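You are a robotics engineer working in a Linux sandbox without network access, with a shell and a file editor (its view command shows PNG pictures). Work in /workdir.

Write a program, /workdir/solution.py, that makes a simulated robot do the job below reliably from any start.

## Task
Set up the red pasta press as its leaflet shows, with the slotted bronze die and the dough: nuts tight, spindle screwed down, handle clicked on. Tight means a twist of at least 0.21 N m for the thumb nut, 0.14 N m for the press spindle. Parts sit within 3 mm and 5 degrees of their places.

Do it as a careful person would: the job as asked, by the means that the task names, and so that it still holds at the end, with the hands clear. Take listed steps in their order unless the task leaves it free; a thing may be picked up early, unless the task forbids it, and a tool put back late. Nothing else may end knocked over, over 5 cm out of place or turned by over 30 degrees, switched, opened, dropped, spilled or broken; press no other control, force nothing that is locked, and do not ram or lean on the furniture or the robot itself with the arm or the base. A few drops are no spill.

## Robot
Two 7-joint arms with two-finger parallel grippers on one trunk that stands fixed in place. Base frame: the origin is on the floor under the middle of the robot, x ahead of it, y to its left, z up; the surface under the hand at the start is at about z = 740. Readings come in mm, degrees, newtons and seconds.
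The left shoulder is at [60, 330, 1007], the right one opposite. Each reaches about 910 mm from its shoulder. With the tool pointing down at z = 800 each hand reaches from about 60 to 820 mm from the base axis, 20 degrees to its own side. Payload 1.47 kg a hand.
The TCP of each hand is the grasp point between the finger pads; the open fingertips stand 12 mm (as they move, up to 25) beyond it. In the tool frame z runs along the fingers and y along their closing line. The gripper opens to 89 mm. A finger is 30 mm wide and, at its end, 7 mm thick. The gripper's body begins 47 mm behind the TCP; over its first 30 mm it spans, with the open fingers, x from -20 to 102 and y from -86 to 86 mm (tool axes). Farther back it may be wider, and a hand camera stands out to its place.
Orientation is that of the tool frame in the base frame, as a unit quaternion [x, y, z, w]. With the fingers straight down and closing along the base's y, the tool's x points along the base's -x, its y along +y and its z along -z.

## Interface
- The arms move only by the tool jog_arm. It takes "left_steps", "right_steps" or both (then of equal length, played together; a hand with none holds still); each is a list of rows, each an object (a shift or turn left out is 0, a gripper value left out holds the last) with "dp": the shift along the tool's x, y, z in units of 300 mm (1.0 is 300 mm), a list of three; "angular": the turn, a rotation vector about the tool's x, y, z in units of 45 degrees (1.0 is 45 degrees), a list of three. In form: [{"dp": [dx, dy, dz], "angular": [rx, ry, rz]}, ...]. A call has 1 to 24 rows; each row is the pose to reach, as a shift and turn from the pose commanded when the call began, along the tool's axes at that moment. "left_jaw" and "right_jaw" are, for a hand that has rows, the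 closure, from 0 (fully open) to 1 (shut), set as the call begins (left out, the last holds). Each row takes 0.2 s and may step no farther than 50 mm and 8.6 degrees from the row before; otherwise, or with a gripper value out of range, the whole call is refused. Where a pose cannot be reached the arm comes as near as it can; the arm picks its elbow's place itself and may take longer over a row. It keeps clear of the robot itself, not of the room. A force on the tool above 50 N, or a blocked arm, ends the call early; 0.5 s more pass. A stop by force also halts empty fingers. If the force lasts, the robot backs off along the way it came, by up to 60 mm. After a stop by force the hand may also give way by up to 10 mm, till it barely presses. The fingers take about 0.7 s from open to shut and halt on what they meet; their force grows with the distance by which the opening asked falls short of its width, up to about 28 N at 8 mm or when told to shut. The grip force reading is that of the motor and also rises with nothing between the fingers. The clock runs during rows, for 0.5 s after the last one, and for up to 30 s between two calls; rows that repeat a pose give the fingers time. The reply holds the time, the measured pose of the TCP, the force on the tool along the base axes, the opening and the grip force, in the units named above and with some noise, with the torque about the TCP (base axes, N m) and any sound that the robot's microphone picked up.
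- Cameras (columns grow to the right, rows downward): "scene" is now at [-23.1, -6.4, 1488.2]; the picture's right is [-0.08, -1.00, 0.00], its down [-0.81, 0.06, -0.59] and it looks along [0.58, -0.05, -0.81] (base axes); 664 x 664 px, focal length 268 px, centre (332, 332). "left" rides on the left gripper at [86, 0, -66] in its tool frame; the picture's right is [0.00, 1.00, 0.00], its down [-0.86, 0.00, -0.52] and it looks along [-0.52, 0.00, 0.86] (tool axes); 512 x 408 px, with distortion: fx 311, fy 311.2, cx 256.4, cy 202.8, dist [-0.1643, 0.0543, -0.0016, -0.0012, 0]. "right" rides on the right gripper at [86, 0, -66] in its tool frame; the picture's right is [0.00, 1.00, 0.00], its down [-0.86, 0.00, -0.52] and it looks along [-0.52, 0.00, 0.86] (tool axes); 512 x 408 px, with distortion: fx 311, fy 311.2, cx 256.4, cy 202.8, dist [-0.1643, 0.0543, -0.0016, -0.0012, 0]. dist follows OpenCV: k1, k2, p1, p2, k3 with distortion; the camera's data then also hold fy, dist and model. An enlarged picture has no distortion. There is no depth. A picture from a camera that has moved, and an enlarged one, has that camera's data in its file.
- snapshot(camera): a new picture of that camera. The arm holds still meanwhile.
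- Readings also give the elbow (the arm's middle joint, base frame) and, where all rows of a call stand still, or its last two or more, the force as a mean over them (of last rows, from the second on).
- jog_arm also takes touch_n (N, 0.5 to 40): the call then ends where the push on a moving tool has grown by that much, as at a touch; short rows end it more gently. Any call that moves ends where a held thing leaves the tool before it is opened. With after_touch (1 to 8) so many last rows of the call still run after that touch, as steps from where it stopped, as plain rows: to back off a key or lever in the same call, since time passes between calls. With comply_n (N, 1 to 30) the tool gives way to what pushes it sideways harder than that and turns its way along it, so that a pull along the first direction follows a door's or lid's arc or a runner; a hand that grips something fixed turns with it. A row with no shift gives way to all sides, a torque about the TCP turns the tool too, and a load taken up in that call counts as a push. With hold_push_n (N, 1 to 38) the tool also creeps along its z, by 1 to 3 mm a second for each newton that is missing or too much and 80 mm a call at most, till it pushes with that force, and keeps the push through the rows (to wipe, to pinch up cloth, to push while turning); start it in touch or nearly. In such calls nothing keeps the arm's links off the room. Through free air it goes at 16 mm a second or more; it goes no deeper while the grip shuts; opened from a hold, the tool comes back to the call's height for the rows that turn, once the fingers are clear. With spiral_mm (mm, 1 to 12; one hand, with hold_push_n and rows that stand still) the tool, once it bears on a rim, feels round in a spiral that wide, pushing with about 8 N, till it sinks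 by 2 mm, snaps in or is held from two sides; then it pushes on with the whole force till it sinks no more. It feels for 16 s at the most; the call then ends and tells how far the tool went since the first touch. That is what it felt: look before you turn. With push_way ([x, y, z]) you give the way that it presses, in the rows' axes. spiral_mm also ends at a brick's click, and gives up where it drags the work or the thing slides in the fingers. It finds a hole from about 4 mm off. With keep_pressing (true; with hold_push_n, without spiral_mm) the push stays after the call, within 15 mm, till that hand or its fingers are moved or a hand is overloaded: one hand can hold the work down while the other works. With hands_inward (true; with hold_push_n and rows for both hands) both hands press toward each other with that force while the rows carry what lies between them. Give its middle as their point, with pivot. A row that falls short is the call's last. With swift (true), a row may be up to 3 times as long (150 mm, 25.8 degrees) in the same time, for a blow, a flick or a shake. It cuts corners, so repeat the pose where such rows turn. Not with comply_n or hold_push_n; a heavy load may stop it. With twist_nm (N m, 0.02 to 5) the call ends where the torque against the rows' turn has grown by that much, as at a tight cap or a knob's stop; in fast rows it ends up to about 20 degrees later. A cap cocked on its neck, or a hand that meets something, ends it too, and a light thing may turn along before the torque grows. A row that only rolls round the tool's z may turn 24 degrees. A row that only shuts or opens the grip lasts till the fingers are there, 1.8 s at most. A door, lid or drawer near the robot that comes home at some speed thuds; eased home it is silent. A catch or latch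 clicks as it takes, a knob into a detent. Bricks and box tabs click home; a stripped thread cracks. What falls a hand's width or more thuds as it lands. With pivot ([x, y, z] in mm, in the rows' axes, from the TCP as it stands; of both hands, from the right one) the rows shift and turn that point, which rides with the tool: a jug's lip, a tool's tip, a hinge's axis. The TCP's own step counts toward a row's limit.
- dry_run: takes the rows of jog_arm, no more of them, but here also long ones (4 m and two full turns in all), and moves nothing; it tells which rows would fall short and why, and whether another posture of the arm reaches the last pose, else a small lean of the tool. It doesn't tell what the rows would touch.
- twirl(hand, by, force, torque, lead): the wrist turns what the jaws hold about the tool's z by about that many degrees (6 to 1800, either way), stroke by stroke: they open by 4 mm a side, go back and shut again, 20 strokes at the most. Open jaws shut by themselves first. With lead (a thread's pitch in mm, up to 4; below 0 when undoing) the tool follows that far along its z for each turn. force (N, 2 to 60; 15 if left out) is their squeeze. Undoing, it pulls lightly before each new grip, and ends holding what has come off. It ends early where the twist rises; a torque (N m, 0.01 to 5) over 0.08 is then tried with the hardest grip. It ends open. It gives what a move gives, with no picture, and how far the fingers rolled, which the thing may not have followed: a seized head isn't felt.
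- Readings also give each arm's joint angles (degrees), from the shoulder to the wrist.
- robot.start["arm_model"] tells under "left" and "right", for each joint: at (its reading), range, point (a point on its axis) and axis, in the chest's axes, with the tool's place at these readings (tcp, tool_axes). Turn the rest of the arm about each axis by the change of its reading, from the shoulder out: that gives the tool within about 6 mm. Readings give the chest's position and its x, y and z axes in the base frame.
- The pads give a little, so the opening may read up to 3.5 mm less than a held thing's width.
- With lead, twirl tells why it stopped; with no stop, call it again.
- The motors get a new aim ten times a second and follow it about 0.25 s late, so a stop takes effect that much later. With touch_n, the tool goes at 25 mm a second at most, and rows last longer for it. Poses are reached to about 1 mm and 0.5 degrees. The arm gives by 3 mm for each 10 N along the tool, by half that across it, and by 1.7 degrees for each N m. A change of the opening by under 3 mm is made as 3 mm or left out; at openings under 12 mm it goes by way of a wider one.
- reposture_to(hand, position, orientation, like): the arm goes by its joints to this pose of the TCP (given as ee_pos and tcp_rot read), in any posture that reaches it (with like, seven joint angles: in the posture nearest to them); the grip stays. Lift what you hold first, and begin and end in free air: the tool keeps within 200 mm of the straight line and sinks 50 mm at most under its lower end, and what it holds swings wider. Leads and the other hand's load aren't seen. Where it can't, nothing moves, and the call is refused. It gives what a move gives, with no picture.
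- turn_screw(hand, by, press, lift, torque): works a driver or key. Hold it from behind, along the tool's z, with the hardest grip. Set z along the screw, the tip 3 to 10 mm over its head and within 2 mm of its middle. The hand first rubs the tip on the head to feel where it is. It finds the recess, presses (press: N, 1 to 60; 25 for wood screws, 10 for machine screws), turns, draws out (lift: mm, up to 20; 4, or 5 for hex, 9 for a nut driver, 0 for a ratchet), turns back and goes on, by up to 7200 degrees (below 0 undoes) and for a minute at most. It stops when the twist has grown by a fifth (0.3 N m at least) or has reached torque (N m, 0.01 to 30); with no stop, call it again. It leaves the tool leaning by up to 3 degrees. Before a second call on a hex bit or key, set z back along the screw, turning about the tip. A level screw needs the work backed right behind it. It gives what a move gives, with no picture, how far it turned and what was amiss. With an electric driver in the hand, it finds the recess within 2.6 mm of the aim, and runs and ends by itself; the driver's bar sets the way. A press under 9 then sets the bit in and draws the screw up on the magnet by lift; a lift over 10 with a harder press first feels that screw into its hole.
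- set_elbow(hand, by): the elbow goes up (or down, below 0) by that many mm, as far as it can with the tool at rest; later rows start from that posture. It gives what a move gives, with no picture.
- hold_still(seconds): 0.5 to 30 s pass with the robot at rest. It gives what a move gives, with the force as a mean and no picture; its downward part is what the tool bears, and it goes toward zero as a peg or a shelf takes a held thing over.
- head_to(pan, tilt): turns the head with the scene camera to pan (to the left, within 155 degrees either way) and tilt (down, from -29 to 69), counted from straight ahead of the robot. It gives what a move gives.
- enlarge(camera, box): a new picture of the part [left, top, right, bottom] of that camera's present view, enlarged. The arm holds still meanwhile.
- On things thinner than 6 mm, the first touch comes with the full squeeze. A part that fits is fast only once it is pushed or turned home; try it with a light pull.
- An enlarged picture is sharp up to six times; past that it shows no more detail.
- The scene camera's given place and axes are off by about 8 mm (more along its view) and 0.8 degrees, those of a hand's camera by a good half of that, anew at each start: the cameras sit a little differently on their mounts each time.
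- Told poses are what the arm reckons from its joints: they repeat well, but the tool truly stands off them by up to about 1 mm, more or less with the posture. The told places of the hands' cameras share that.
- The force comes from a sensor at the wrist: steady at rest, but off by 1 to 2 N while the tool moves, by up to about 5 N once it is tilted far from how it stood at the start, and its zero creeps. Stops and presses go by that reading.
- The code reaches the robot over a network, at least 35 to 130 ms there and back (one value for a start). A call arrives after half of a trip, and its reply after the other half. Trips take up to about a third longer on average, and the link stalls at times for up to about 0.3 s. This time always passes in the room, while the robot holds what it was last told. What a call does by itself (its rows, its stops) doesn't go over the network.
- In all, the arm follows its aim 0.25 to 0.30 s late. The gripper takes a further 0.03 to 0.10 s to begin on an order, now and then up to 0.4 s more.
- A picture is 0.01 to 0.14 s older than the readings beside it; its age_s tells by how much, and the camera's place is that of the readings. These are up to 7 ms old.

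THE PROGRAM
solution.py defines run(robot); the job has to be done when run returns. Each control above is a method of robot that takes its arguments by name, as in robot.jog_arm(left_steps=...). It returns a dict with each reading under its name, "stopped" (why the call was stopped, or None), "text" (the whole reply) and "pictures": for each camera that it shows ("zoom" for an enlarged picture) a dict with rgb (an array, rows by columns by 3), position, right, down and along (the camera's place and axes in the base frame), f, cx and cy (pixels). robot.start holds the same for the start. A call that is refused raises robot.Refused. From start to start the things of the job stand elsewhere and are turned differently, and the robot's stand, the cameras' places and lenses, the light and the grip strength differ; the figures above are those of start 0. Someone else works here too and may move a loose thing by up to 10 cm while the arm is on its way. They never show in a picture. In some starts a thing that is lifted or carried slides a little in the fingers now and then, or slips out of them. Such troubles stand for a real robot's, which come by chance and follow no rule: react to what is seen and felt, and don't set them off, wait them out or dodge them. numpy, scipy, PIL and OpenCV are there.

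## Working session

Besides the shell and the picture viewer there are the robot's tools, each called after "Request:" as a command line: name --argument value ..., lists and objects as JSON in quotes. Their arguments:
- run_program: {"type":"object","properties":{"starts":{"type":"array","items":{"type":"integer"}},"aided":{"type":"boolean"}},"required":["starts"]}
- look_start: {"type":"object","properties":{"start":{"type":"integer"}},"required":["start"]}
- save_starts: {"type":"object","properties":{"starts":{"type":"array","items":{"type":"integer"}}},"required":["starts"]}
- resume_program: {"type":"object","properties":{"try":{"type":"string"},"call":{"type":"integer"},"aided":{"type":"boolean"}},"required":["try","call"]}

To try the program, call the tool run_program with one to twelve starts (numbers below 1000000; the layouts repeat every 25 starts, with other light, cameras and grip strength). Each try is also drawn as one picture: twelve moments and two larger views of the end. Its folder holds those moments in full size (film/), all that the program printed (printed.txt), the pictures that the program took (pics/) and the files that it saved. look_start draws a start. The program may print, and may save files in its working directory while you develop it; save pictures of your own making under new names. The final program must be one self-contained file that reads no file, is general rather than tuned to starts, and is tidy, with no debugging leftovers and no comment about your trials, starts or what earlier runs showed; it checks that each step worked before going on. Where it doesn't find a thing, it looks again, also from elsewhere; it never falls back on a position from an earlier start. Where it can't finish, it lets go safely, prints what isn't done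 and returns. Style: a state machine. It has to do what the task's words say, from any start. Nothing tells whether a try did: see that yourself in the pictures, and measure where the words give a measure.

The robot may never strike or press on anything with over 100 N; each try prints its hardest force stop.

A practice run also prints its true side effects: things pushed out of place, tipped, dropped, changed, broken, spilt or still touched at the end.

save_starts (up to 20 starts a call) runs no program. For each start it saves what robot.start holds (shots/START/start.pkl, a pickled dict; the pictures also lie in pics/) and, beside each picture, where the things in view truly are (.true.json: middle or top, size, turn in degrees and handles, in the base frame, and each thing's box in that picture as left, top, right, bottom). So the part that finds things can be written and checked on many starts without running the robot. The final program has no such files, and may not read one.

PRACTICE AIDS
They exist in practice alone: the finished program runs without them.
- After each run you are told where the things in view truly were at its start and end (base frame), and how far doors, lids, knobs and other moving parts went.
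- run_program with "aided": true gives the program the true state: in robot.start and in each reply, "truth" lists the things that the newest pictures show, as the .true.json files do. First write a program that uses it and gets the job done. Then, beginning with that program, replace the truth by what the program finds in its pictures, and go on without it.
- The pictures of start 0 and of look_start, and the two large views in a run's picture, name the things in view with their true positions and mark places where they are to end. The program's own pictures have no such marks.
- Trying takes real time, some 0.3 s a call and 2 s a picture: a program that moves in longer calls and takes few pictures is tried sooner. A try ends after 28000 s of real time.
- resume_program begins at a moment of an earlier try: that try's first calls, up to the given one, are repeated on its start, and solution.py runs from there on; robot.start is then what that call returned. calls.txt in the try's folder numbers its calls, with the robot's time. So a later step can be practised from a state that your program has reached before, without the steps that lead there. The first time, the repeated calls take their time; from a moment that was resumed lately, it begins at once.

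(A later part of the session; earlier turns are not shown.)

```bash
cd /workdir/dev; ls; wc -l src/*; cat src/60_job.py
```

```text
build.py
cal.pkl
cal19.pkl
cal19b.pkl
data.py
dv.py
ed.py
exp.py
hooks.py
kin.py
last.sh
lg.sh
lib0.py
mont.py
rec.py
src
stock0.pkl
stock1.pkl
stock10.pkl
stock11.pkl
stock12.pkl
stock2.pkl
stock3.pkl
stock4.pkl
stock5.pkl
stock6.pkl
stock7.pkl
stock8.pkl
stock9.pkl
survey0.py
t1.py
t10.py
t11.py
t12.py
t13.py
t14.py
t15.py
t16.py
t17.py
t18.py
t19.py
t2.py
t20.py
t21.py
t22.py
t23.py
t24.py
t25.py
t26.py
t27.py
t28.py
t29.py
t3.py
t30.py
t4.py
t5.py
t6.py
t7.py
t8.py
t9.py
vis0.py
  212 src/00_head.py
  170 src/10_shapes.py
  255 src/20_vision.py
  114 src/30_search.py
  154 src/40_arm.py
  122 src/45_table.py
  152 src/50_plan.py
  510 src/60_job.py
 1689 total
# ---------------------------------------------------------------- the job

# A part is centred on its guide, x aside. Heights of its foot over the table: where it meets
# the press (entry), below which it is safely in (inside), where the hand leaves it (set), and
# where it sits in the end (home). Lead and twist are those of its thread.
Step = collections.namedtuple('Step', 'name guide x entry inside set home spots lead twist', defaults=(0, 0))
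NUT_SPOTS = [(raised(8), 28, (5.5, 3.5, 1.5, -0.5), 0)]
# The later grips of these three only serve to get the part out of a tight place or the right way up.
BRIDGE_SPOTS = (
    [(pose((x, 0, 7)), 28, (5, 3, 1, -1), (x / 22) ** 2) for x in (0, -20, 20, -40, 40, -58, 58)]
    + [(pose((x, 0, 7), (90, 0, 0)), 14, (-4,), 3 + abs(x) / 20) for x in (0, -30, 30)])
SPINDLE_SPOTS = (
    [(raised(55), 28, (10, 7, 5, 3), 0), (raised(28), 12, (5, 3), 3)]
    + [(pose((x, 0, z), (side, 0, 0)), width, depths, 3 + abs(x) / 8) for x in (0, -8, 8) for side in (90, -90)
       for z, width, depths in ((38, 76, (4, 1, -1.5)), (55, 14, (-7,)))]
    + [(pose((0, 0, 55), (skew, 0, 0)), 32, (7, 3), 4 + abs(skew) / 10) for skew in (15, -15, 28, -28)])
HANDLE_SPOTS = (
    [(raised(12), 26, (8, 5, 2), 0)]
    + [(pose((x, 0, 20), (roll, 0, 0)), 18, (4, 2), 4) for x in (-32, 32) for roll in (0, 55, 68, 110, 135)])
STEPS = [
    Step('die', 'press', 0, 79, 76.5, 74, 74, [(raised(12), 50, (5, 3, 1), 0)]),
    Step('barrel', 'die', 0, 92, 85, 82, 82, [(raised(50), 49, (14, 6), 0)]),
    Step('dough', 'barrel', 0, 157, 147, 128, 92, [(raised(40), 39, (8, 4, 0), 0)]),
    Step('piston', 'barrel', 0, 157, 144, 142, 142, [(raised(22), 20, (4, 2, 0, -2), 0), (raised(5), 41, (3, 1), 3)]),
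    Step('bridge', 'press', 0, 201, 178, 175, 175, BRIDGE_SPOTS),
    Step('first nut', 'press', POST, 201, 198.5, 196, 189, NUT_SPOTS, 1.25, 0.3),
    Step('second nut', 'press', -POST, 201, 198.5, 196, 189, NUT_SPOTS, 1.25, 0.3),
    Step('spindle', 'bridge', 0, 189, 188, 186, 170, SPINDLE_SPOTS, 4.0, 0.2),
    Step('handle', 'spindle', 0, 246, 241, 237, 235, HANDLE_SPOTS),
]
DOUGH_SQUEEZE = 33.5
# Camera places, yaws and leans of the left hand's survey; the right hand mirrors them.
SURVEY = [((400, 80, 1160), 10, 0), ((540, 30, 1160), 90, -10), ((450, 190, 1140), 170, -31),
          ((690, 190, 1145), 170, -31), ((690, 10, 1145), 150, -31), ((500, 0, 1140), 170, -25),
          ((600, 300, 1130), 270, 0)]
# Where to aim next when a part lands on a rim: along and across the camera's line of sight.
AIMS = [(0, 0), (1.2, 0), (-1.2, 0), (0, 1.2), (0, -1.2), (2.4, 0), (-2.4, 0),
        (1.5, 1.5), (-1.5, -1.5), (1.5, -1.5), (-1.5, 1.5)]
AS_GRIPPED = (2, 1.5, 0, 0.3, 1, 0.3)
SLID = (2, 1.5, 2, 0.3, 3, 0.3)
SEEN = 0.08
MOST_TROUBLES, MOST_FETCHES = 8, 14


@functools.lru_cache(maxsize=None)
def grips_for(name):
    return grips(SHAPES[name], next(step.spots for step in STEPS if step.name == name))


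class Job:
    """The state machine. Each state is a method that returns the next state."""

    def __init__(self, robot):
        self.faults = (Trouble, robot.Refused)
        self.arms = [Arm(robot, 'left'), Arm(robot, 'right')]
        self.table = Table()
        self.done, self.fastened = 0, False
        self.name, self.arm = STEPS[0].name, self.arms[0]
        self.grip = self.transfer = self.then = None
        self.troubles = self.fetches = self.surveys = 0

    def run(self):
        state = self.survey
        while state:
            log(max(a.reply['t'] for a in self.arms), state.__name__, self.name)  # dev
            try:
                state = state()
            except self.faults as trouble:
                print(f'{self.name}: {trouble}')
                self.troubles += 1
                state = self.recover if self.troubles < MOST_TROUBLES else self.give_up

    @property
    def step(self):
        return STEPS[self.done]

    @property
    def shape(self):
        return SHAPES[self.name]

    @property
    def is_loose(self):
        """Whether the part still has to be screwed tight or clicked on."""
        return not self.fastened and (self.step.lead or self.shape is HANDLE)

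    def choices(self, name):
        """The grips for a part. After repeated troubles, others than the plainest get their turn."""
        dice = np.random.default_rng(self.fetches)
        return [grip._replace(cost=grip.cost + 2 * max(0, self.troubles - 1) * dice.random())
                for grip in grips_for(name)]

    def goal(self, step, height, guide=None):
        """The pose of a part in the press, with its foot at this height."""
        things = self.table.things
        guide = things[step.guide] if guide is None else guide
        yaw = heading((guide if step.guide == 'press' else things['press'])[:, 0])
        return pose((*guide[:2, 3], TABLE + height), (0, 0, yaw)) @ pose((step.x, 0, 0))

    def press_station(self):
        step = self.step
        return Station(self.table, step.name, self.shape.alike(self.goal(step, step.set)),
                       step.entry + 12 - step.set, turn=120 if self.shape is SPINDLE else 0)

    def sits(self, part, highest):
        """Whether this pose of the present part is upright in its place, its foot no higher than that."""
        step = self.step
        offsets = [(inv(self.goal(step, 0)) @ T) for T in self.shape.alike(part)]
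        offset = max(offsets, key=lambda T: T[0, 0])
        return (norm(moved(offset, self.shape.middle)[:2]) < (4.5 if self.shape is DOUGH else 2.8)
                and step.home - 2.5 < offset[2, 3] < highest + 2.5 and norm(swing(offset[:3, 2], UP)) < 5
                and (not self.shape.folds or abs(heading(offset[:, 0])) < 4))

    def held_pose(self):
        return self.arm.tcp @ inv(self.grip.tool)

    def travel(self, arm, goal, opening=None):
        """Takes a hand, with what it holds, to a goal clear of everything."""
        carrying = self.grip is not None and arm is self.arm
        points = hand_points(round(arm.width if opening is None else opening))
        if carrying:
            points = np.vstack([points, moved(inv(self.grip.tool), self.shape.hull)])
        obstacles = self.table.obstacles(*[self.name] * carrying)
        arm.play(plan_route(arm, arm.within_reach(goal), points, obstacles), opening)

    def park(self, arm):
        goal = tool_pose((380, 380 * arm.sign, 1130, 0, 0, 180))
        if gap(arm.tcp, goal)[0] > 20:
            self.travel(arm, goal)
        if arm.is_twisted():
            log('   untwist', arm.side, arm.joints)  # dev
            arm.untwist()

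    def use(self, arm):
        """Makes this the working arm, with the other one out of the way."""
        self.park(self.arms[arm is self.arms[0]])
        self.arm = arm
        if arm.is_twisted():
            self.park(arm)

    def close_views(self, *things):
        """A wide and an enlarged view of these (shape, pose) pairs from where the hand is."""
        wide = self.arm.look()
        return [wide, self.arm.look_closer(wide, np.vstack([moved(T, shape.hull) for shape, T in things]))]

    def grasp(self, hold, grip):
        """Comes down over the part from BACK above it and shuts the fingers. Gives the grip that it got."""
        arm, tool = self.arm, hold.part @ grip.tool
        arm.straight(arm.within_reach(tool @ raised(-BACK + 8)), 8.0)
        if arm.straight(tool, 4.0, touch_n=4):
            if gap(arm.tcp, tool)[0] > 3.5:
                self.let_go(hold.opening)
                raise Trouble('the fingers met something on the way in')
            arm.straight(raised(1.5) @ arm.tcp)
        grip = grip._replace(tool=inv(hold.part) @ arm.tcp)
        arm.set_jaws(DOUGH_SQUEEZE if self.shape is DOUGH else 0)
        log('   grasp', gap(arm.tcp, tool)[0], 'w', arm.width, arm.reply[arm.side + '_finger_force'], arm.force)  # dev
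        if not self.holds(grip):
            self.let_go(hold.opening)
            raise Trouble('the fingers did not shut on it')
        return grip

    def holds(self, grip):
        return self.arm.grips_something and grip.width - 7 < self.arm.width < grip.width + 3

    def let_go(self, opening):
        """Opens the fingers and draws them back; the part stays where it is."""
        self.grip = None
        self.arm.set_jaws(opening)
        self.arm.straight(self.arm.within_reach(self.arm.tcp @ raised(-BACK)), 8.0)

    def measure_grip(self, views):
        """Finds how the part sits in the fingers, where it may have slid. Tells whether it is there."""
        shape, tool, others = self.shape, self.arm.tcp, self.table.solids(self.name)
        believed = self.held_pose()

        def tried(T, doubt, reach):
            T = fit(views, shape, T, doubt, others, tool, reach)
            return edge_score(views[1:], shape, T, others), T

        if shape is DOUGH:  # Squeezed, it no longer has its shape.
            return self.holds(self.grip)
        score, part = tried(believed, AS_GRIPPED, 2.5)
        first = score  # dev
        for tilt, slide in itertools.product((0, -10, 10, -22, 22), (0, 6, 12)):
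            start = raised(-slide) @ about(moved(tool, (0, 0, 15)), tool[:3, 1] * tilt) @ believed
            other_score, other = tried(start, SLID, 4.0)
            if other_score > 1.1 * score + abs(tilt) / 1000:
                score, part = other_score, other
        log('   in hand', first, score, (moved(part, shape.middle) - moved(believed, shape.middle)) @ tool[:3, :3], turn_of(part @ inv(believed)) @ tool[:3, :3], 'w', self.arm.width, self.arm.force)  # dev
        if score > SEEN:
            self.grip = self.grip._replace(tool=inv(part) @ tool)
        return score > SEEN and self.holds(self.grip)

    def lower(self, tool):
        """Lowers the part to this tool pose, against some friction once it has entered. Tells whether it is in."""
        step, arm = self.step, self.arm

        def foot():
            return self.held_pose()[2, 3] - TABLE

        arm.settle_on(raised(step.entry + 3 - step.set) @ tool)
        free = arm.force
        arm.straight(raised(0 if self.shape in (DOUGH, PISTON) else -3) @ tool, 2.0, touch_n=3)
        log('   touch', foot() - step.set, arm.force - free)  # dev
        for _ in range(0 if self.shape is DOUGH or foot() > step.entry - 1.2 else 16):
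            if foot() < step.set + 0.8 or (arm.force - free)[2] > 14:
                break
            arm.straight(raised(-min(foot() - step.set + 0.5, 2.5)) @ arm.aim)
            log('   press', foot() - step.set, arm.force - free)  # dev
        return foot() < step.inside and (not step.lead or self.is_guided())

    def is_guided(self):
        """Feels whether something holds the part from both sides."""
        arm, rest, forces = self.arm, self.arm.tcp, []
        for side in (-2, 2):
            arm.straight(rest @ pose((0, side, 0)))
            forces.append(arm.force @ rest[:3, 1])
        arm.settle_on(rest)
        log('   guided', *forces)  # dev
        return forces[0] - forces[1] > 3

    def accept(self, part):
        """Takes the present step as done, with its part at this pose, and gives the next state."""
        self.table.things[self.step.name] = part
        self.done, self.fastened = self.done + 1, False
        self.troubles = self.fetches = 0
        return self.choose if self.done < len(STEPS) else self.finish

    def way_down(self):
        """The easiest way to lay the held part on the table, or None."""
        return cheapest(plan_transfer([self.arm], [self.grip], [stop])
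                        for stop in stopovers(self.table, self.name, self.shape.rests + self.shape.teeters))

    def start(self, name, transfer, then):
        """Sets out to carry a part."""
        self.name, self.transfer, self.then = name, transfer, then
        t = transfer  # dev
        log('   plan', name, t.arm.side, then.__name__, 'cost', float(t.grip.cost), t.pick.cost, t.place.cost, 'w', t.grip.width, t.pick.opening, t.place.opening, t.arm.coords(t.pick.part @ t.grip.tool).round(), t.arm.coords(t.place.part @ t.grip.tool).round())  # dev
        return self.fetch

    # The states.

    def survey(self):
        """Photographs the table from many sides and finds all that is loose on it."""
        table, step, views = self.table, self.step, []
        shift = 25 * np.array([np.sin(self.surveys * 2.4), np.sin(self.surveys * 1.3), self.done > 6])
        self.name, self.surveys = step.name, self.surveys + 1
        for arm in self.arms:
            self.use(arm)
            for place, yaw, pitch in SURVEY:
                T = spun(yaw * arm.sign) @ pose(turn=(0, -pitch, 0)) @ DOWN
                self.travel(arm, pose(np.multiply(place, (1, arm.sign, 1)) + shift - moved(T, CAMERA)) @ T, OPEN)
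                views.append(arm.look())
        cameras, keep = [arm.camera for arm in self.arms], ['press'] + [step.name for step in STEPS[:self.done]]
        if 'press' not in table.things:
            table.learn(cameras, views)
            table.take_stock(views, keep)
            table.refine(cameras, views)
            log('  cameras', *[np.r_[c.shift, c.turn] for c in cameras], self.table.things['press'][:3, 3], heading(self.table.things['press'][:, 0]))  # dev
            return self.make_room
        others = [s for name in keep for s in SHAPES[name].at(table.things[name])]
        tries = [fit(views, self.shape, self.goal(step, height), LEANING, others)
                 for height in np.arange(step.home, step.entry + 4, 4)]
        score, part = max(((match(views, self.shape, T, others), T) for T in tries), key=lambda hit: hit[0])
        log('  in press', score, part[:3, 3] - self.goal(step, step.home)[:3, 3], part[:3, 2])  # dev
        if score > LIKELY:
            table.things[step.name] = part
            keep.append(step.name)
        table.take_stock(views, keep)
        if score <= LIKELY or not self.sits(part, step.set):
            return self.make_room
        self.fastened = self.fastened and self.sits(part, step.home)
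        return self.fasten if self.is_loose else self.accept(part)

    def make_room(self):
        """Lays a part aside early if it will be hard to get at in its turn, or else what hems it in."""
        table = future = self.table
        loose = [step for step in STEPS[self.done:] if step.name in table.things]
        names = [step.name for step in loose]
        for step in loose:
            later = plan_transfer(self.arms, grips_for(step.name), [source(future, step.name)])
            if not later or later.cost > 8:
                near = {name: gap(table.things[name], table.things[step.name])[0] for name in names}
                for name in [step.name] if later else sorted((n for n in names if near[n] < 130), key=near.get):
                    here, limit = source(table, name), later.cost - 3 if later else 60.0
                    aside = cheapest(plan_transfer(self.arms, self.choices(name), [here, stop], limit)
                                     for stop in stopovers(table, name, SHAPES[name].rests))
                    if aside:
                        return self.start(name, aside, self.put_down)
            future = future.with_things(**{step.name: self.goal(step, step.home, table.things['press'])})
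        return self.choose

    def choose(self):
        """Plans how to bring the next part to the press, by way of a free spot if that is easier.

        A part that has fallen over may first have to be turned up in stages.
        """
        name, table = self.step.name, self.table
        self.name = name
        if name not in table.things:
            raise Trouble('it is not to be seen')
        choices, here, press = self.choices(name), source(table, name), self.press_station()
        best, then = plan_transfer(self.arms, choices, [here, press]), self.seat
        limit = best.cost - 3 if best else 60.0
        for stop in stopovers(table, name, self.shape.rests) if limit > 2 else ():
            onward = plan_transfer(self.arms, choices, [stop, press], limit)
            first = onward and plan_transfer(self.arms, choices, [here, stop], limit - onward.cost)
            if first:
                best, then, limit = first, self.put_down, first.cost + onward.cost
        for tilt in sorted(self.shape.rests + self.shape.teeters):
            if not best and tilt < tilt_of(table.things[name]) - 30:
                best, then = cheapest(plan_transfer(self.arms, choices, [here, stop])
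                                      for stop in stopovers(table, name, [tilt])), self.put_down
        if not best:
            raise Trouble('no hand can get at it')
        return self.start(name, best, then)

    def fetch(self):
        """Goes over the part, makes sure that it is still there, grips and lifts it."""
        name, shape, (_, arm, grip, pick, _) = self.name, self.shape, self.transfer
        self.fetches, self.fastened = self.fetches + 1, False
        if self.fetches > MOST_FETCHES:
            return self.give_up
        self.use(arm)
        self.travel(arm, pick.part @ grip.tool @ raised(-BACK), pick.opening)
        views, others = self.close_views((shape, pick.part)), self.table.solids(name)
        part = fit(views, shape, pick.part, RESTING, others, reach=6.0)
        score = edge_score(views[1:], shape, part, others)
        log('   look', score, part[:3, 3] - pick.part[:3, 3], turn_of(part @ inv(pick.part)))  # dev
        if score < SEEN:
            raise Trouble('it is not where it was')
        self.table.things[name] = part
        self.grip = self.grasp(pick._replace(part=part), grip)
        arm.straight(raised(20) @ arm.tcp, 6.0)
        return self.then

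    def put_down(self):
        """Lays the part on the free spot, to take it again later, with another grip or hand."""
        arm, place = self.arm, self.transfer.place
        self.travel(arm, raised(25) @ place.part @ self.grip.tool)
        self.measure_grip(self.close_views((self.shape, self.held_pose())))
        tool = place.part @ self.grip.tool
        room = arm.clearance(tool, hand_points(round(place.opening)), self.table.obstacles(self.name))
        if room < 0 or not arm.reaches(tool):
            tool = raised(-25) @ arm.tcp
        arm.settle_on(raised(20) @ tool)
        arm.straight(raised(-6) @ tool, 2.0, touch_n=3)
        self.table.things[self.name] = place.part
        self.let_go(place.opening)
        rests = np.isclose(tilt_of(place.part), self.shape.rests, atol=1).any()
        return self.make_room if rests else self.survey

    def seat(self):
        """Lines the part up over its place and lowers it until it is in."""
        step, arm, place = self.step, self.arm, self.transfer.place
        above = raised(step.entry + 12 - step.set)
        self.travel(arm, above @ place.part @ self.grip.tool)
        for aim in AIMS:
            believed = self.held_pose()
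            views = self.close_views((self.shape, believed), (self.shape, place.part))
            if not self.measure_grip(views):
                raise Trouble('it is not in the fingers as it should be')
            if np.any(np.array(gap(believed, self.held_pose())) > (4, 5)):
                return self.rethink
            others = self.table.solids(step.name, step.guide) + self.shape.at(self.held_pose())
            guide = fit(views, SHAPES[step.guide], self.table.things[step.guide], (1, 1, 0, 0, 0, 0), others)
            across = arm.tcp[:3, 1]
            shift = (self.goal(step, step.set, guide) - place.part)[:3, 3]
            shift += aim[0] * np.cross(across, UP) + aim[1] * across
            tool = pose(shift) @ place.part @ self.grip.tool
            log('   seat', aim, guide[:2, 3] - self.table.things[step.guide][:2, 3])  # dev
            if self.lower(tool):
                self.table.things[step.name] = pose(shift) @ place.part
                if self.shape is not SPINDLE:
                    self.let_go(place.opening)
                return self.fasten
            arm.straight(above @ tool, 6.0)
        raise Trouble('it does not go in')

    def rethink(self):
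        """The part has shifted in the fingers: plans how to seat it as it is held now."""
        place = self.press_station().best(self.arm, self.grip)
        self.fetches += 1
        if place.part is None or self.fetches > MOST_FETCHES:
            raise Trouble('it has shifted in the fingers')
        self.transfer = self.transfer._replace(place=place)
        return self.seat

    def fasten(self):
        if self.is_loose:
            return self.screw if self.step.lead else self.click
        return self.check

    def screw(self):
        """Turns the part down its thread, stroke by stroke, until it is tight."""
        step, table = self.step, self.table
        first, turned = table.things[step.name][:3, 3], 0.0

        def part_pose():
            return pose((*first[:2], max(TABLE + step.home, first[2] - step.lead * turned / 360)))

        if self.grip:
            part, grip, self.grip = self.held_pose(), self.grip, None
            turned += self.stroke(part, grip, 120)[0]
            self.let_go(self.transfer.place.opening)
        station = Station(table, step.name, self.shape.alike(pose((*first[:2], TABLE + step.home))),
                          step.set - step.home, turn=300)
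        way = plan_transfer(self.arms, [grip for grip in self.choices(step.name) if grip.width == 28], [station])
        if not way:
            raise Trouble('no hand can turn it')
        _, arm, grip, hold, _ = way
        start, angle = spun(heading(hold.part[:, 0])), stroke_room(arm, hold.part, grip)
        log('   screw', arm.side, hold.cost, float(grip.cost), angle, arm.coords(hold.part @ grip.tool).round())  # dev
        self.use(arm)
        self.travel(arm, part_pose() @ start @ grip.tool @ raised(-BACK), hold.opening)
        self.grasp(hold._replace(part=part_pose() @ start), grip)
        while turned < 360 * ((step.set - step.home) / step.lead + 3):
            by, self.fastened = self.stroke(part_pose() @ start, grip, angle)
            turned += by
            table.things[step.name] = part_pose()
            if self.fastened:
                self.let_go(hold.opening)
                return self.check
            arm.set_jaws(hold.opening)
            arm.play([part_pose() @ start @ spun(-a) @ grip.tool for a in np.linspace(by, 0, int(by / 7) + 2)])
            arm.settle_on(part_pose() @ start @ grip.tool)
            arm.set_jaws(0)
            if not self.holds(grip):
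                raise Trouble('it is gone from its thread')
        raise Trouble('it does not get tight')

    def stroke(self, part, grip, most):
        """One clockwise stroke. Gives the angle turned, and whether the part got tight."""
        arm, step, before = self.arm, self.step, self.arm.coords(self.arm.tcp)[5]
        angles = np.arange(7, min(most, stroke_room(arm, part, grip)) + 1, 7)
        sink = np.minimum(step.lead * angles / 360, part[2, 3] - TABLE - step.home)
        f0, t0 = arm.force, arm.torque  # dev
        tight = arm.play([raised(-s) @ part @ spun(-a) @ grip.tool for a, s in zip(angles, sink)], twist_nm=step.twist)
        log('   stroke', before - arm.coords(arm.tcp)[5], tight, part[2, 3] - TABLE, f0, t0, '->', arm.force, arm.torque, arm.heard)  # dev
        return before - arm.coords(arm.tcp)[5], tight

    def click(self):
        """Presses the handle down with the shut fingers until it snaps on."""
        top = self.table.things['handle']
        station = Station(self.table, 'handle', [top @ spun(yaw) for yaw in range(0, 360, 15)], rise=12.0)
        way = plan_transfer(self.arms, pushes(30), [station])
        if not way:
            raise Trouble('no hand can press on it')
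        arm, tool = way.arm, way.pick.part @ way.grip.tool
        self.use(arm)
        self.travel(arm, raised(25) @ tool)
        arm.set_jaws(0)
        arm.settle_on(raised(10) @ tool)
        free, depth, arm.heard = arm.force, 0, ''
        arm.straight(raised(-5) @ tool, 1.5, touch_n=3)
        while 'snap' not in arm.heard and depth < 20 and (arm.force - free)[2] < 44:
            arm.straight(raised(-1.2) @ arm.aim)
            depth += 1.2
            log('   push', arm.tcp[2, 3] - tool[2, 3], arm.force - free, arm.heard)  # dev
        arm.straight(raised(depth + 10) @ arm.aim, 5.0)
        if 'snap' not in arm.heard:
            raise Trouble('it does not click on')
        self.fastened = True
        return self.check

    def check(self):
        """Looks whether the part sits where it belongs."""
        step, arm, shape = self.step, self.arm, self.shape
        home, others = self.goal(step, step.home), self.table.solids(step.name)
        self.travel(arm, arm.tcp @ raised(-20), OPEN)
        views = self.close_views((shape, home))
        part = fit(views, shape, home, (2, 2, 0, 0, 0, 2), others)
        score = edge_score(views[1:], shape, part, others)
        log('   check', score, part[:3, 3] - home[:3, 3], turn_of(part @ inv(home))[2])  # dev
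        if score < SEEN or not self.sits(part, step.home):
            raise Trouble('it does not seem to sit right')
        return self.accept(part)

    def recover(self):
        """Lays down what is still in the hand, then starts from a new look at the table."""
        arm = self.arm
        arm.play([arm.tcp])
        if self.grip and self.holds(self.grip):
            self.transfer = self.way_down()
            if self.transfer:
                return self.put_down
            arm.straight(raised(TABLE - arm.tcp[2, 3]) @ arm.tcp, 5.0, touch_n=3)
        self.grip = None
        arm.set_jaws(min(arm.width + 12, OPEN))
        return self.survey

    def give_up(self):
        """Lays down what is in the hand, takes the hands away and tells what is left to do."""
        try:
            if self.recover() == self.put_down:
                self.put_down()
            for arm in self.arms:
                self.park(arm)
        except self.faults as trouble:
            print(f'The hands stay where they are: {trouble}')
        print('Not done:', ', '.join(step.name for step in STEPS[self.done:]))

    def finish(self):
        for arm in self.arms:
            self.park(arm)
        print('The press is set up.')


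def run(robot):
    Job(robot).run()
```

```bash
cd /workdir/dev; cat src/00_head.py src/10_shapes.py
```

```text
"""Sets up the pasta press: die, barrel, dough, piston, bridge, two nuts, spindle, handle.

The hand cameras survey the table, and shape models of the parts are fitted to the
pictures. Grips and paths are planned against these models. A state machine takes one
part after the other through find, fetch, seat, fasten and check.
Lengths are in mm, angles in degrees, poses are 4 x 4 matrices in the base frame.
"""
import collections
import copy
import functools
import itertools

import cv2
import numpy as np
from scipy.ndimage import binary_opening, distance_transform_edt, maximum_filter
from scipy.optimize import least_squares
from scipy.spatial.transform import Rotation

TABLE = 740.0
UP = np.array([0.0, 0.0, 1.0])


def log(*a):  # dev
    print(*[np.round(np.asarray(x, float), 2).tolist() if isinstance(x, (np.ndarray, float, np.floating)) else x for x in a], flush=True)  # dev
  # dev
  # dev
class Trouble(Exception):
    """A step did not work as planned."""


# ---------------------------------------------------------------- geometry

def pose(shift=(0, 0, 0), turn=(0, 0, 0)):
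    """The pose with this position and this rotation vector."""
    T = np.eye(4)
    T[:3, :3] = cv2.Rodrigues(np.radians(np.asarray(turn, float)))[0]
    T[:3, 3] = shift
    return T


def spun(yaw):
    return pose(turn=(0, 0, yaw))


def raised(height):
    return pose((0, 0, height))


def about(point, turn):
    """The rotation about a point."""
    return pose(point, turn) @ pose(-np.asarray(point, float))


def inv(T):
    return np.linalg.inv(T)


def moved(T, points):
    return np.asarray(points, float) @ T[:3, :3].T + T[:3, 3]


def turn_of(T):
    return Rotation.from_matrix(T[:3, :3]).as_rotvec(degrees=True)


def norm(v):
    return np.linalg.norm(v, axis=-1)


def unit(v):
    return v / np.maximum(norm(v), 1e-9)[..., None]


def swing(a, b):
    """The smallest rotation vector that takes direction a to direction b."""
    axis = np.cross(a, b)
    return unit(axis) * np.degrees(np.arctan2(norm(axis), np.dot(a, b)))


def heading(v):
    return np.degrees(np.arctan2(v[1], v[0]))


def spread(low, high, step):
    """The middles of equal pieces, none longer than step, between low and high."""
    n = max(1, int(np.ceil((high - low) / step)))
    return low + (np.arange(n) + 0.5) * (high - low) / n


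def circle(radius, step):
    """Points and tangents of a circle round the z axis."""
    a = spread(0, 2 * np.pi, min(step / radius, 0.5))
    c, s, zero = np.cos(a), np.sin(a), 0 * a
    return radius * np.c_[c, s, zero], np.c_[-s, c, zero]


class Solid:
    """A box, or a cylinder round its own z with an optional bore."""

    def __init__(self, place, half, colour=None, is_round=False, bore=0.0):
        self.place, self.half, self.colour = place, np.array(half, float), colour
        self.is_round, self.bore = is_round, bore

    def at(self, T):
        return Solid(T @ self.place, self.half, self.colour, self.is_round, self.bore)

    def edges(self, step):
        """Points and tangents along its rims or corners."""
        lines = []
        if self.is_round:
            for radius, end in itertools.product({self.half[0], self.bore} - {0.0}, (-1, 1)):
                points, tangents = circle(radius, step)
                lines.append((points + UP * end * self.half[2], tangents))
        else:
            for k, a, b in itertools.product(range(3), (-1, 1), (-1, 1)):
                along = spread(-self.half[k], self.half[k], step)
                axis = np.eye(3)[k]
                corner = np.roll([0, a, b], k) * self.half
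                lines.append((corner + np.outer(along, axis), np.tile(axis, (len(along), 1))))
        points, tangents = map(np.vstack, zip(*lines))
        return moved(self.place, points), tangents @ self.place[:3, :3].T

    def flanks(self, eye, step):
        """Points and tangents along the two outlines of a cylinder's wall, seen from eye."""
        eye = moved(inv(self.place), eye)
        radius, distance = self.half[0], norm(eye[:2])
        if not self.is_round or distance < 1.5 * radius:
            return np.zeros((0, 3)), np.zeros((0, 3))
        angles = np.arctan2(eye[1], eye[0]) + np.arccos(radius / distance) * np.array([-1, 1])
        points = [(radius * np.cos(a), radius * np.sin(a), z)
                  for a in angles for z in spread(-self.half[2], self.half[2], step)]
        return moved(self.place, points), np.tile(self.place[:3, 2], (len(points), 1))

    def skin(self, step):
        """Points spread over its faces."""
        h = self.half
        if self.is_round:
            ring = circle(h[0], step)[0]
            faces = [ring + UP * z for z in spread(-h[2], h[2], step)]
            faces += [circle(r, step)[0] + UP * z
                      for r in spread(self.bore, h[0], step) for z in (-h[2], h[2])]
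        else:
            faces = [list(itertools.product(*[(-h[i], h[i]) if i == k else spread(-h[i], h[i], step)
                                              for i in range(3)])) for k in range(3)]
        return moved(self.place, np.vstack(faces))


def box(x, y, z, colour=None):
    """The box over these three spans."""
    spans = np.array([x, y, z], float)
    return Solid(pose(spans.mean(1)), np.ptp(spans, axis=1) / 2, colour)


def rod(radius, z, colour=None, bore=0.0, at=(0, 0)):
    """The upright cylinder over the span z."""
    return Solid(pose((*at, np.mean(z))), (radius, radius, np.ptp(z) / 2), colour, True, bore)


class Solids:
    """Several solids, for distance and sight tests."""

    def __init__(self, solids):
        self.axes = np.array([s.place[:3, :3] for s in solids])
        self.centre = np.array([s.place[:3, 3] for s in solids])[:, None]
        self.half = np.array([s.half for s in solids])[:, None]
        self.is_round = np.array([s.is_round for s in solids])[:, None]
        self.bore = np.array([s.bore for s in solids])[:, None]
        self.extent = self.half @ np.abs(self.axes).transpose(0, 2, 1)

    def near(self, points, margin):
        """Which of the solids come within margin of the box round the points."""
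        return np.all((self.centre + self.extent > points.min(0) - margin)
                      & (self.centre - self.extent < points.max(0) + margin), axis=(1, 2))

    def distances(self, points, enough=15.0):
        """Each point's distance to the nearest solid, counted up to enough; below 0 inside."""
        near = np.flatnonzero(self.near(points, enough))
        k, i = np.nonzero(np.all(np.abs(points - self.centre[near]) < self.extent[near] + enough, axis=-1))
        k = near[k]
        local = np.einsum('ni,nij->nj', points[i] - self.centre[k, 0], self.axes[k])
        over, is_round = np.abs(local) - self.half[k, 0], self.is_round[k, 0]
        over[is_round, 0] = norm(local[is_round, :2]) - self.half[k[is_round], 0, 0]
        over[is_round, 1] = -1e3
        least = np.full(len(points), float(enough))
        np.minimum.at(least, i, norm(np.maximum(over, 0)) + np.minimum(over.max(-1), 0))
        return least

    def clearance(self, points, enough=15.0):
        return self.distances(points, enough).min()

    def hide(self, points, eye, depth=1.0):
        """Which points have more than depth of solid between them and the eye."""
        k = self.near(np.vstack([points, eye]), 0)
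        start = (points - self.centre[k]) @ self.axes[k]
        way = unit(eye - points) @ self.axes[k] + 1e-9
        ends = np.stack([(-self.half[k] - start) / way, (self.half[k] - start) / way])
        enter, leave = ends.min(0), ends.max(0)

        def chord(radius):
            a = np.sum(way[..., :2] ** 2, -1)
            b = np.sum(way[..., :2] * start[..., :2], -1)
            root = np.sqrt(np.maximum(b * b - a * (np.sum(start[..., :2] ** 2, -1) - radius ** 2), 0))
            return (-b - root) / a, (-b + root) / a

        wall, bore = chord(self.half[k][..., 0] - 0.15), chord(self.bore[k] + 0.15)
        first = np.where(self.is_round[k], np.maximum(wall[0], enter[..., 2]), enter.max(-1))
        last = np.where(self.is_round[k], np.minimum(wall[1], leave[..., 2]), leave.min(-1))
        first, last = np.maximum(first, 0), np.minimum(last, norm(eye - points))
        hollow = np.maximum(np.minimum(last, bore[1]) - np.maximum(first, bore[0]), 0)
        return np.any(last - first - hollow > depth, axis=0)


# ---------------------------------------------------------------- the things and the hand

class Shape:
    """A rigid thing that stands on z = 0, as it does in the press.

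    rims: the circles (radius, z) that pictures show; all edges of its solids unless given.
    folds: its symmetry round z, 0 for a turned part.
    rests: the tilts in which it can rest, the usual one first.
    propped: further tilts, which it takes with one end on something low.
    teeters: tilts from which it falls back into its usual rest.
    Tilts are about x if it has folds, else about y.
    """

    def __init__(self, solids, rims=None, holes=(), folds=0, rests=(0,), propped=(), teeters=(), step=3.0):
        self.solids, self.folds, self.step = solids, folds, step
        self.rests, self.propped, self.teeters = rests, propped, teeters
        lines = [s.edges(step) for s in solids] if rims is None else []
        for x, y, z, radius in [(0, 0, z, radius) for radius, z in rims or ()] + list(holes):
            points, tangents = circle(radius, min(step, radius / 3))
            lines.append((points + (x, y, z), tangents))
        self.points, self.tangents = map(np.vstack, zip(*lines))
        skins = [s.skin(2 * step) for s in solids]
        self.skin = np.vstack(skins)
        self.colours = np.concatenate([[s.colour] * len(p) for s, p in zip(solids, skins)])
        self.hull = np.vstack([s.edges(7.0)[0] for s in solids] + [s.skin(11.0) for s in solids])
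        self.middle = UP * self.hull[:, 2].max() / 2
        self.radius = norm(self.hull - self.middle).max()

    def at(self, T):
        return [s.at(T) for s in self.solids]

    def lines(self, T, eye):
        """Points and tangents of its edges and outlines at pose T, for a view from eye."""
        flanks = [s.flanks(moved(inv(T), eye), self.step) for s in self.solids]
        points, tangents = map(np.vstack, zip((self.points, self.tangents), *flanks))
        return moved(T, points), tangents @ T[:3, :3].T

    def resting(self, tilt):
        """Its pose at this tilt on the plane z = 0, with its middle over the origin."""
        T = pose(turn=(tilt, 0, 0) if self.folds else (0, tilt, 0)) @ pose(-self.middle)
        return raised(-moved(T, self.hull)[:, 2].min()) @ T

    def alike(self, T):
        """The poses that can't be told from T."""
        if self.folds:
            return [T @ spun(yaw) for yaw in np.arange(0, 360, 360 / self.folds)]
        level = T @ spun(heading(T[2, :2])) if abs(T[2, 2]) < 0.95 else T
        return [level @ spun(yaw) for yaw in range(0, 360, 10)]


class Lump(Shape):
    """A cylinder with rounded ends, which shows nothing but its outline."""

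    def __init__(self, radius, height, rounding, colour):
        self.rounding = rounding
        super().__init__([rod(radius, (rounding, height - rounding), colour),
                          rod(radius - 0.8 * rounding, (0, height), colour)], rests=(0, 90), teeters=(20,))

    def lines(self, T, eye):
        body, eye = self.solids[0], moved(inv(T), eye)
        ring, along = circle(body.half[0] - self.rounding, self.step)
        lines = [body.flanks(eye, self.step)]
        for end in (-1, 1):
            core = ring + self.middle + UP * end * body.half[2]
            outward = unit(np.cross(along, core - eye))
            outward *= np.sign(outward[:, 2:]) * end
            shown = np.sum(outward * ring, axis=1) > 0
            lines.append(((core + self.rounding * outward)[shown], along[shown]))
        points, tangents = map(np.vstack, zip(*lines))
        return moved(T, points), tangents @ T[:3, :3].T


POST = 55.0
PRESS = Shape(
    [box((-79, 79), (-48.5, 48.5), (0, 11.5), 'red'), box((-68, 68), (-36, 36), (62, 74), 'red'),
     rod(33, (74, 79), 'red', 27)]
    + [rod(r, z, c, at=(x, 0)) for x in (-POST, POST)
       for r, z, c in ((11, (11.5, 62), 'red'), (6.5, (74, 175.3), None), (4, (175.3, 200.3), 'steel'))]
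    + [rod(5, (11.5, 15.5), 'steel', at=(x, y)) for x in (-68, 68) for y in (-38, 38)],
    holes=[(0, 0, 74, 17)], folds=2, step=4.0)
BLOCK = Shape([box((-50, 50), (-95, 95), (0, 26), 'pine')], holes=[(0, 0, 26, 7)], folds=2, step=5.0)
SPARE_DIE = Shape([rod(25, (0, 18), 'white')])
DIE = Shape([rod(25, (0, 18), 'bronze')], [(25, 1), (25, 16.7), (23.9, 18)], rests=(0, 90), teeters=(25,))
BARREL = Shape([rod(28.8, (0, 16), 'steel', 25), rod(24.4, (16, 75), 'steel', 20.7)],
               [(28.8, 0), (28.8, 16), (24.4, 75), (20.7, 73.5)], rests=(0, 94.3, 180), teeters=(20,))
DOUGH = Lump(19.2, 50.0, 4.0, 'yellow')
PISTON = Shape([rod(20.4, (0, 10), 'black'), rod(9.9, (10, 28), 'steel')],
               [(20.4, 0.5), (20.4, 10), (9.2, 27.7)], rests=(0, 120, 180), teeters=(25, 40), step=2.0)
BRIDGE = Shape([box((-70, 70), (-14, 14), (0, 14), 'red')],
               holes=[(-POST, 0, 14, 4.7), (POST, 0, 14, 4.7), (0, 0, 14, 6.5)], folds=2, rests=(0, 90), teeters=(50,))
NUT = Shape([rod(13.8, (0, 15), 'bronze', 4.15)], [(13.6, 4), (13.6, 15), (4.15, 15)],
            rests=(0, 90), teeters=(25,), step=2.0)
SPINDLE = Shape([rod(6, (0, 48), 'steel'), rod(14, (48, 62), 'steel'), rod(6, (62, 76), 'steel')],
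                [(5.5, 0.5), (14, 48), (14, 62), (5, 76)], rests=(80.5,), propped=(94,), step=2.0)
HANDLE = Shape([rod(12.7, (0, 29.6), 'steel'), rod(8.8, (-49.5, 49.5), 'brown').at(pose((0, 0, 20), (0, 90, 0)))],
               folds=2, rests=(0, 90, 180), teeters=(22,), step=2.5)


OPEN = 88.9
CAMERA = np.array([86.0, 0.0, -66.0])


def fingertip(width):
    """How far the fingertips stand beyond the TCP at this opening."""
    return np.sqrt(55.0 ** 2 - (width / 2 - 9) ** 2) - 30.0


def finger_solids(width):
    """Both fingers with their links, in the tool frame."""
    tip = pose((0, width / 2, fingertip(width)))
    link = tip @ pose((0, 8, -45), (44, 0, 0))
    finger = [box((-15, 15), (0, 7), (-42, 0)).at(tip), box((-10, 10), (7, 14), (-42, -10)).at(tip),
              box((-14, 14), (-9, 9), (-28, 3)).at(link), box((-7, 7), (-12, 12), (-50, -28)).at(link)]
    return finger + [s.at(spun(180)) for s in finger]


class FingerOutline:
    """The edges that the wide open fingers show to their own camera, in the tool frame."""

    SEGMENTS = [((14, 7.8, -2), (14, 7.8, -11)), ((14, 3, -1.45), (14, 6.5, -1.45)), ((11, 0, -2), (-11, 0, -2)),
                ((-13.5, -0.5, -5), (-13.5, -0.5, -34)), ((9, 12.6, -14), (9, 12.6, -34))]
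    step, middle = 1.5, np.zeros(3)

    def at(self, T):
        return []

    def lines(self, T, eye):
        ends = np.add(self.SEGMENTS, (0, OPEN / 2, fingertip(OPEN)))
        points, tangents = zip(*[(a + share * (b - a), unit(b - a)) for a, b in np.vstack([ends, ends * (1, -1, 1)])
                                 for share in spread(0, 1, self.step / norm(b - a))])
        return moved(T, points), tangents @ T[:3, :3].T


PALM = [box((-25, 25), (-50, 50), (-80, -47)), box((-32, 32), (-56, 56), (-115, -80)),
        box((-38, 38), (-48, 48), (-150, -115)), box((-58, -32), (-17, 17), (-120, -79)),
        box((-66, 13), (-14, 14), (-14, 14)).at(pose((91, 0, -84), (0, -32, 0)))]


@functools.lru_cache(maxsize=None)
def hand_points(width):
    """Points over the hand's skin at this opening, in the tool frame."""
    fine = [s.edges(7.0)[0] for s in finger_solids(width)] + [s.skin(11.0) for s in finger_solids(width)]
    coarse = [s.edges(11.0)[0] for s in PALM] + [s.skin(16.0) for s in PALM]
    return np.vstack(fine + coarse)


Grip = collections.namedtuple('Grip', 'tool width cost')
PITCHES = (0, 8, 15, 25, 35, 45, 55, 70, 85, 100, 125, 140, 180)


def grips(shape, spots):
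    """The ways to hold a shape, as tool poses in its frame, the plainest first.

    spots: (pose with y along the closing line, width, depths of the fingertips past it, cost).
    """
    found, body = [], Solids(shape.solids)
    for spot, width, depths, cost in spots:
        for pitch, depth in itertools.product({p * s for p in PITCHES for s in (1, -1)} - {-180}, depths):
            tool = spot @ pose(turn=(0, 180 + pitch, 0)) @ raised(depth - fingertip(width))
            if body.clearance(moved(tool, hand_points(width + 1))) > 0:
                found.append(Grip(tool, width, cost + (depths[0] - depth) / 4))
    return sorted(found, key=lambda grip: grip.cost + grip.tool[2, 2])


def pushes(height):
    """Tool poses in which the shut fingertips bear on the axis at this height."""
    return [Grip(pose((0, 0, height), (0, 180 + pitch, 0)) @ pose((-14 * np.sign(pitch), 0, -fingertip(0))), 0, 0)
            for pitch in (0, -8, 8, -15, 15, -25, 25, -35, 35)]
```

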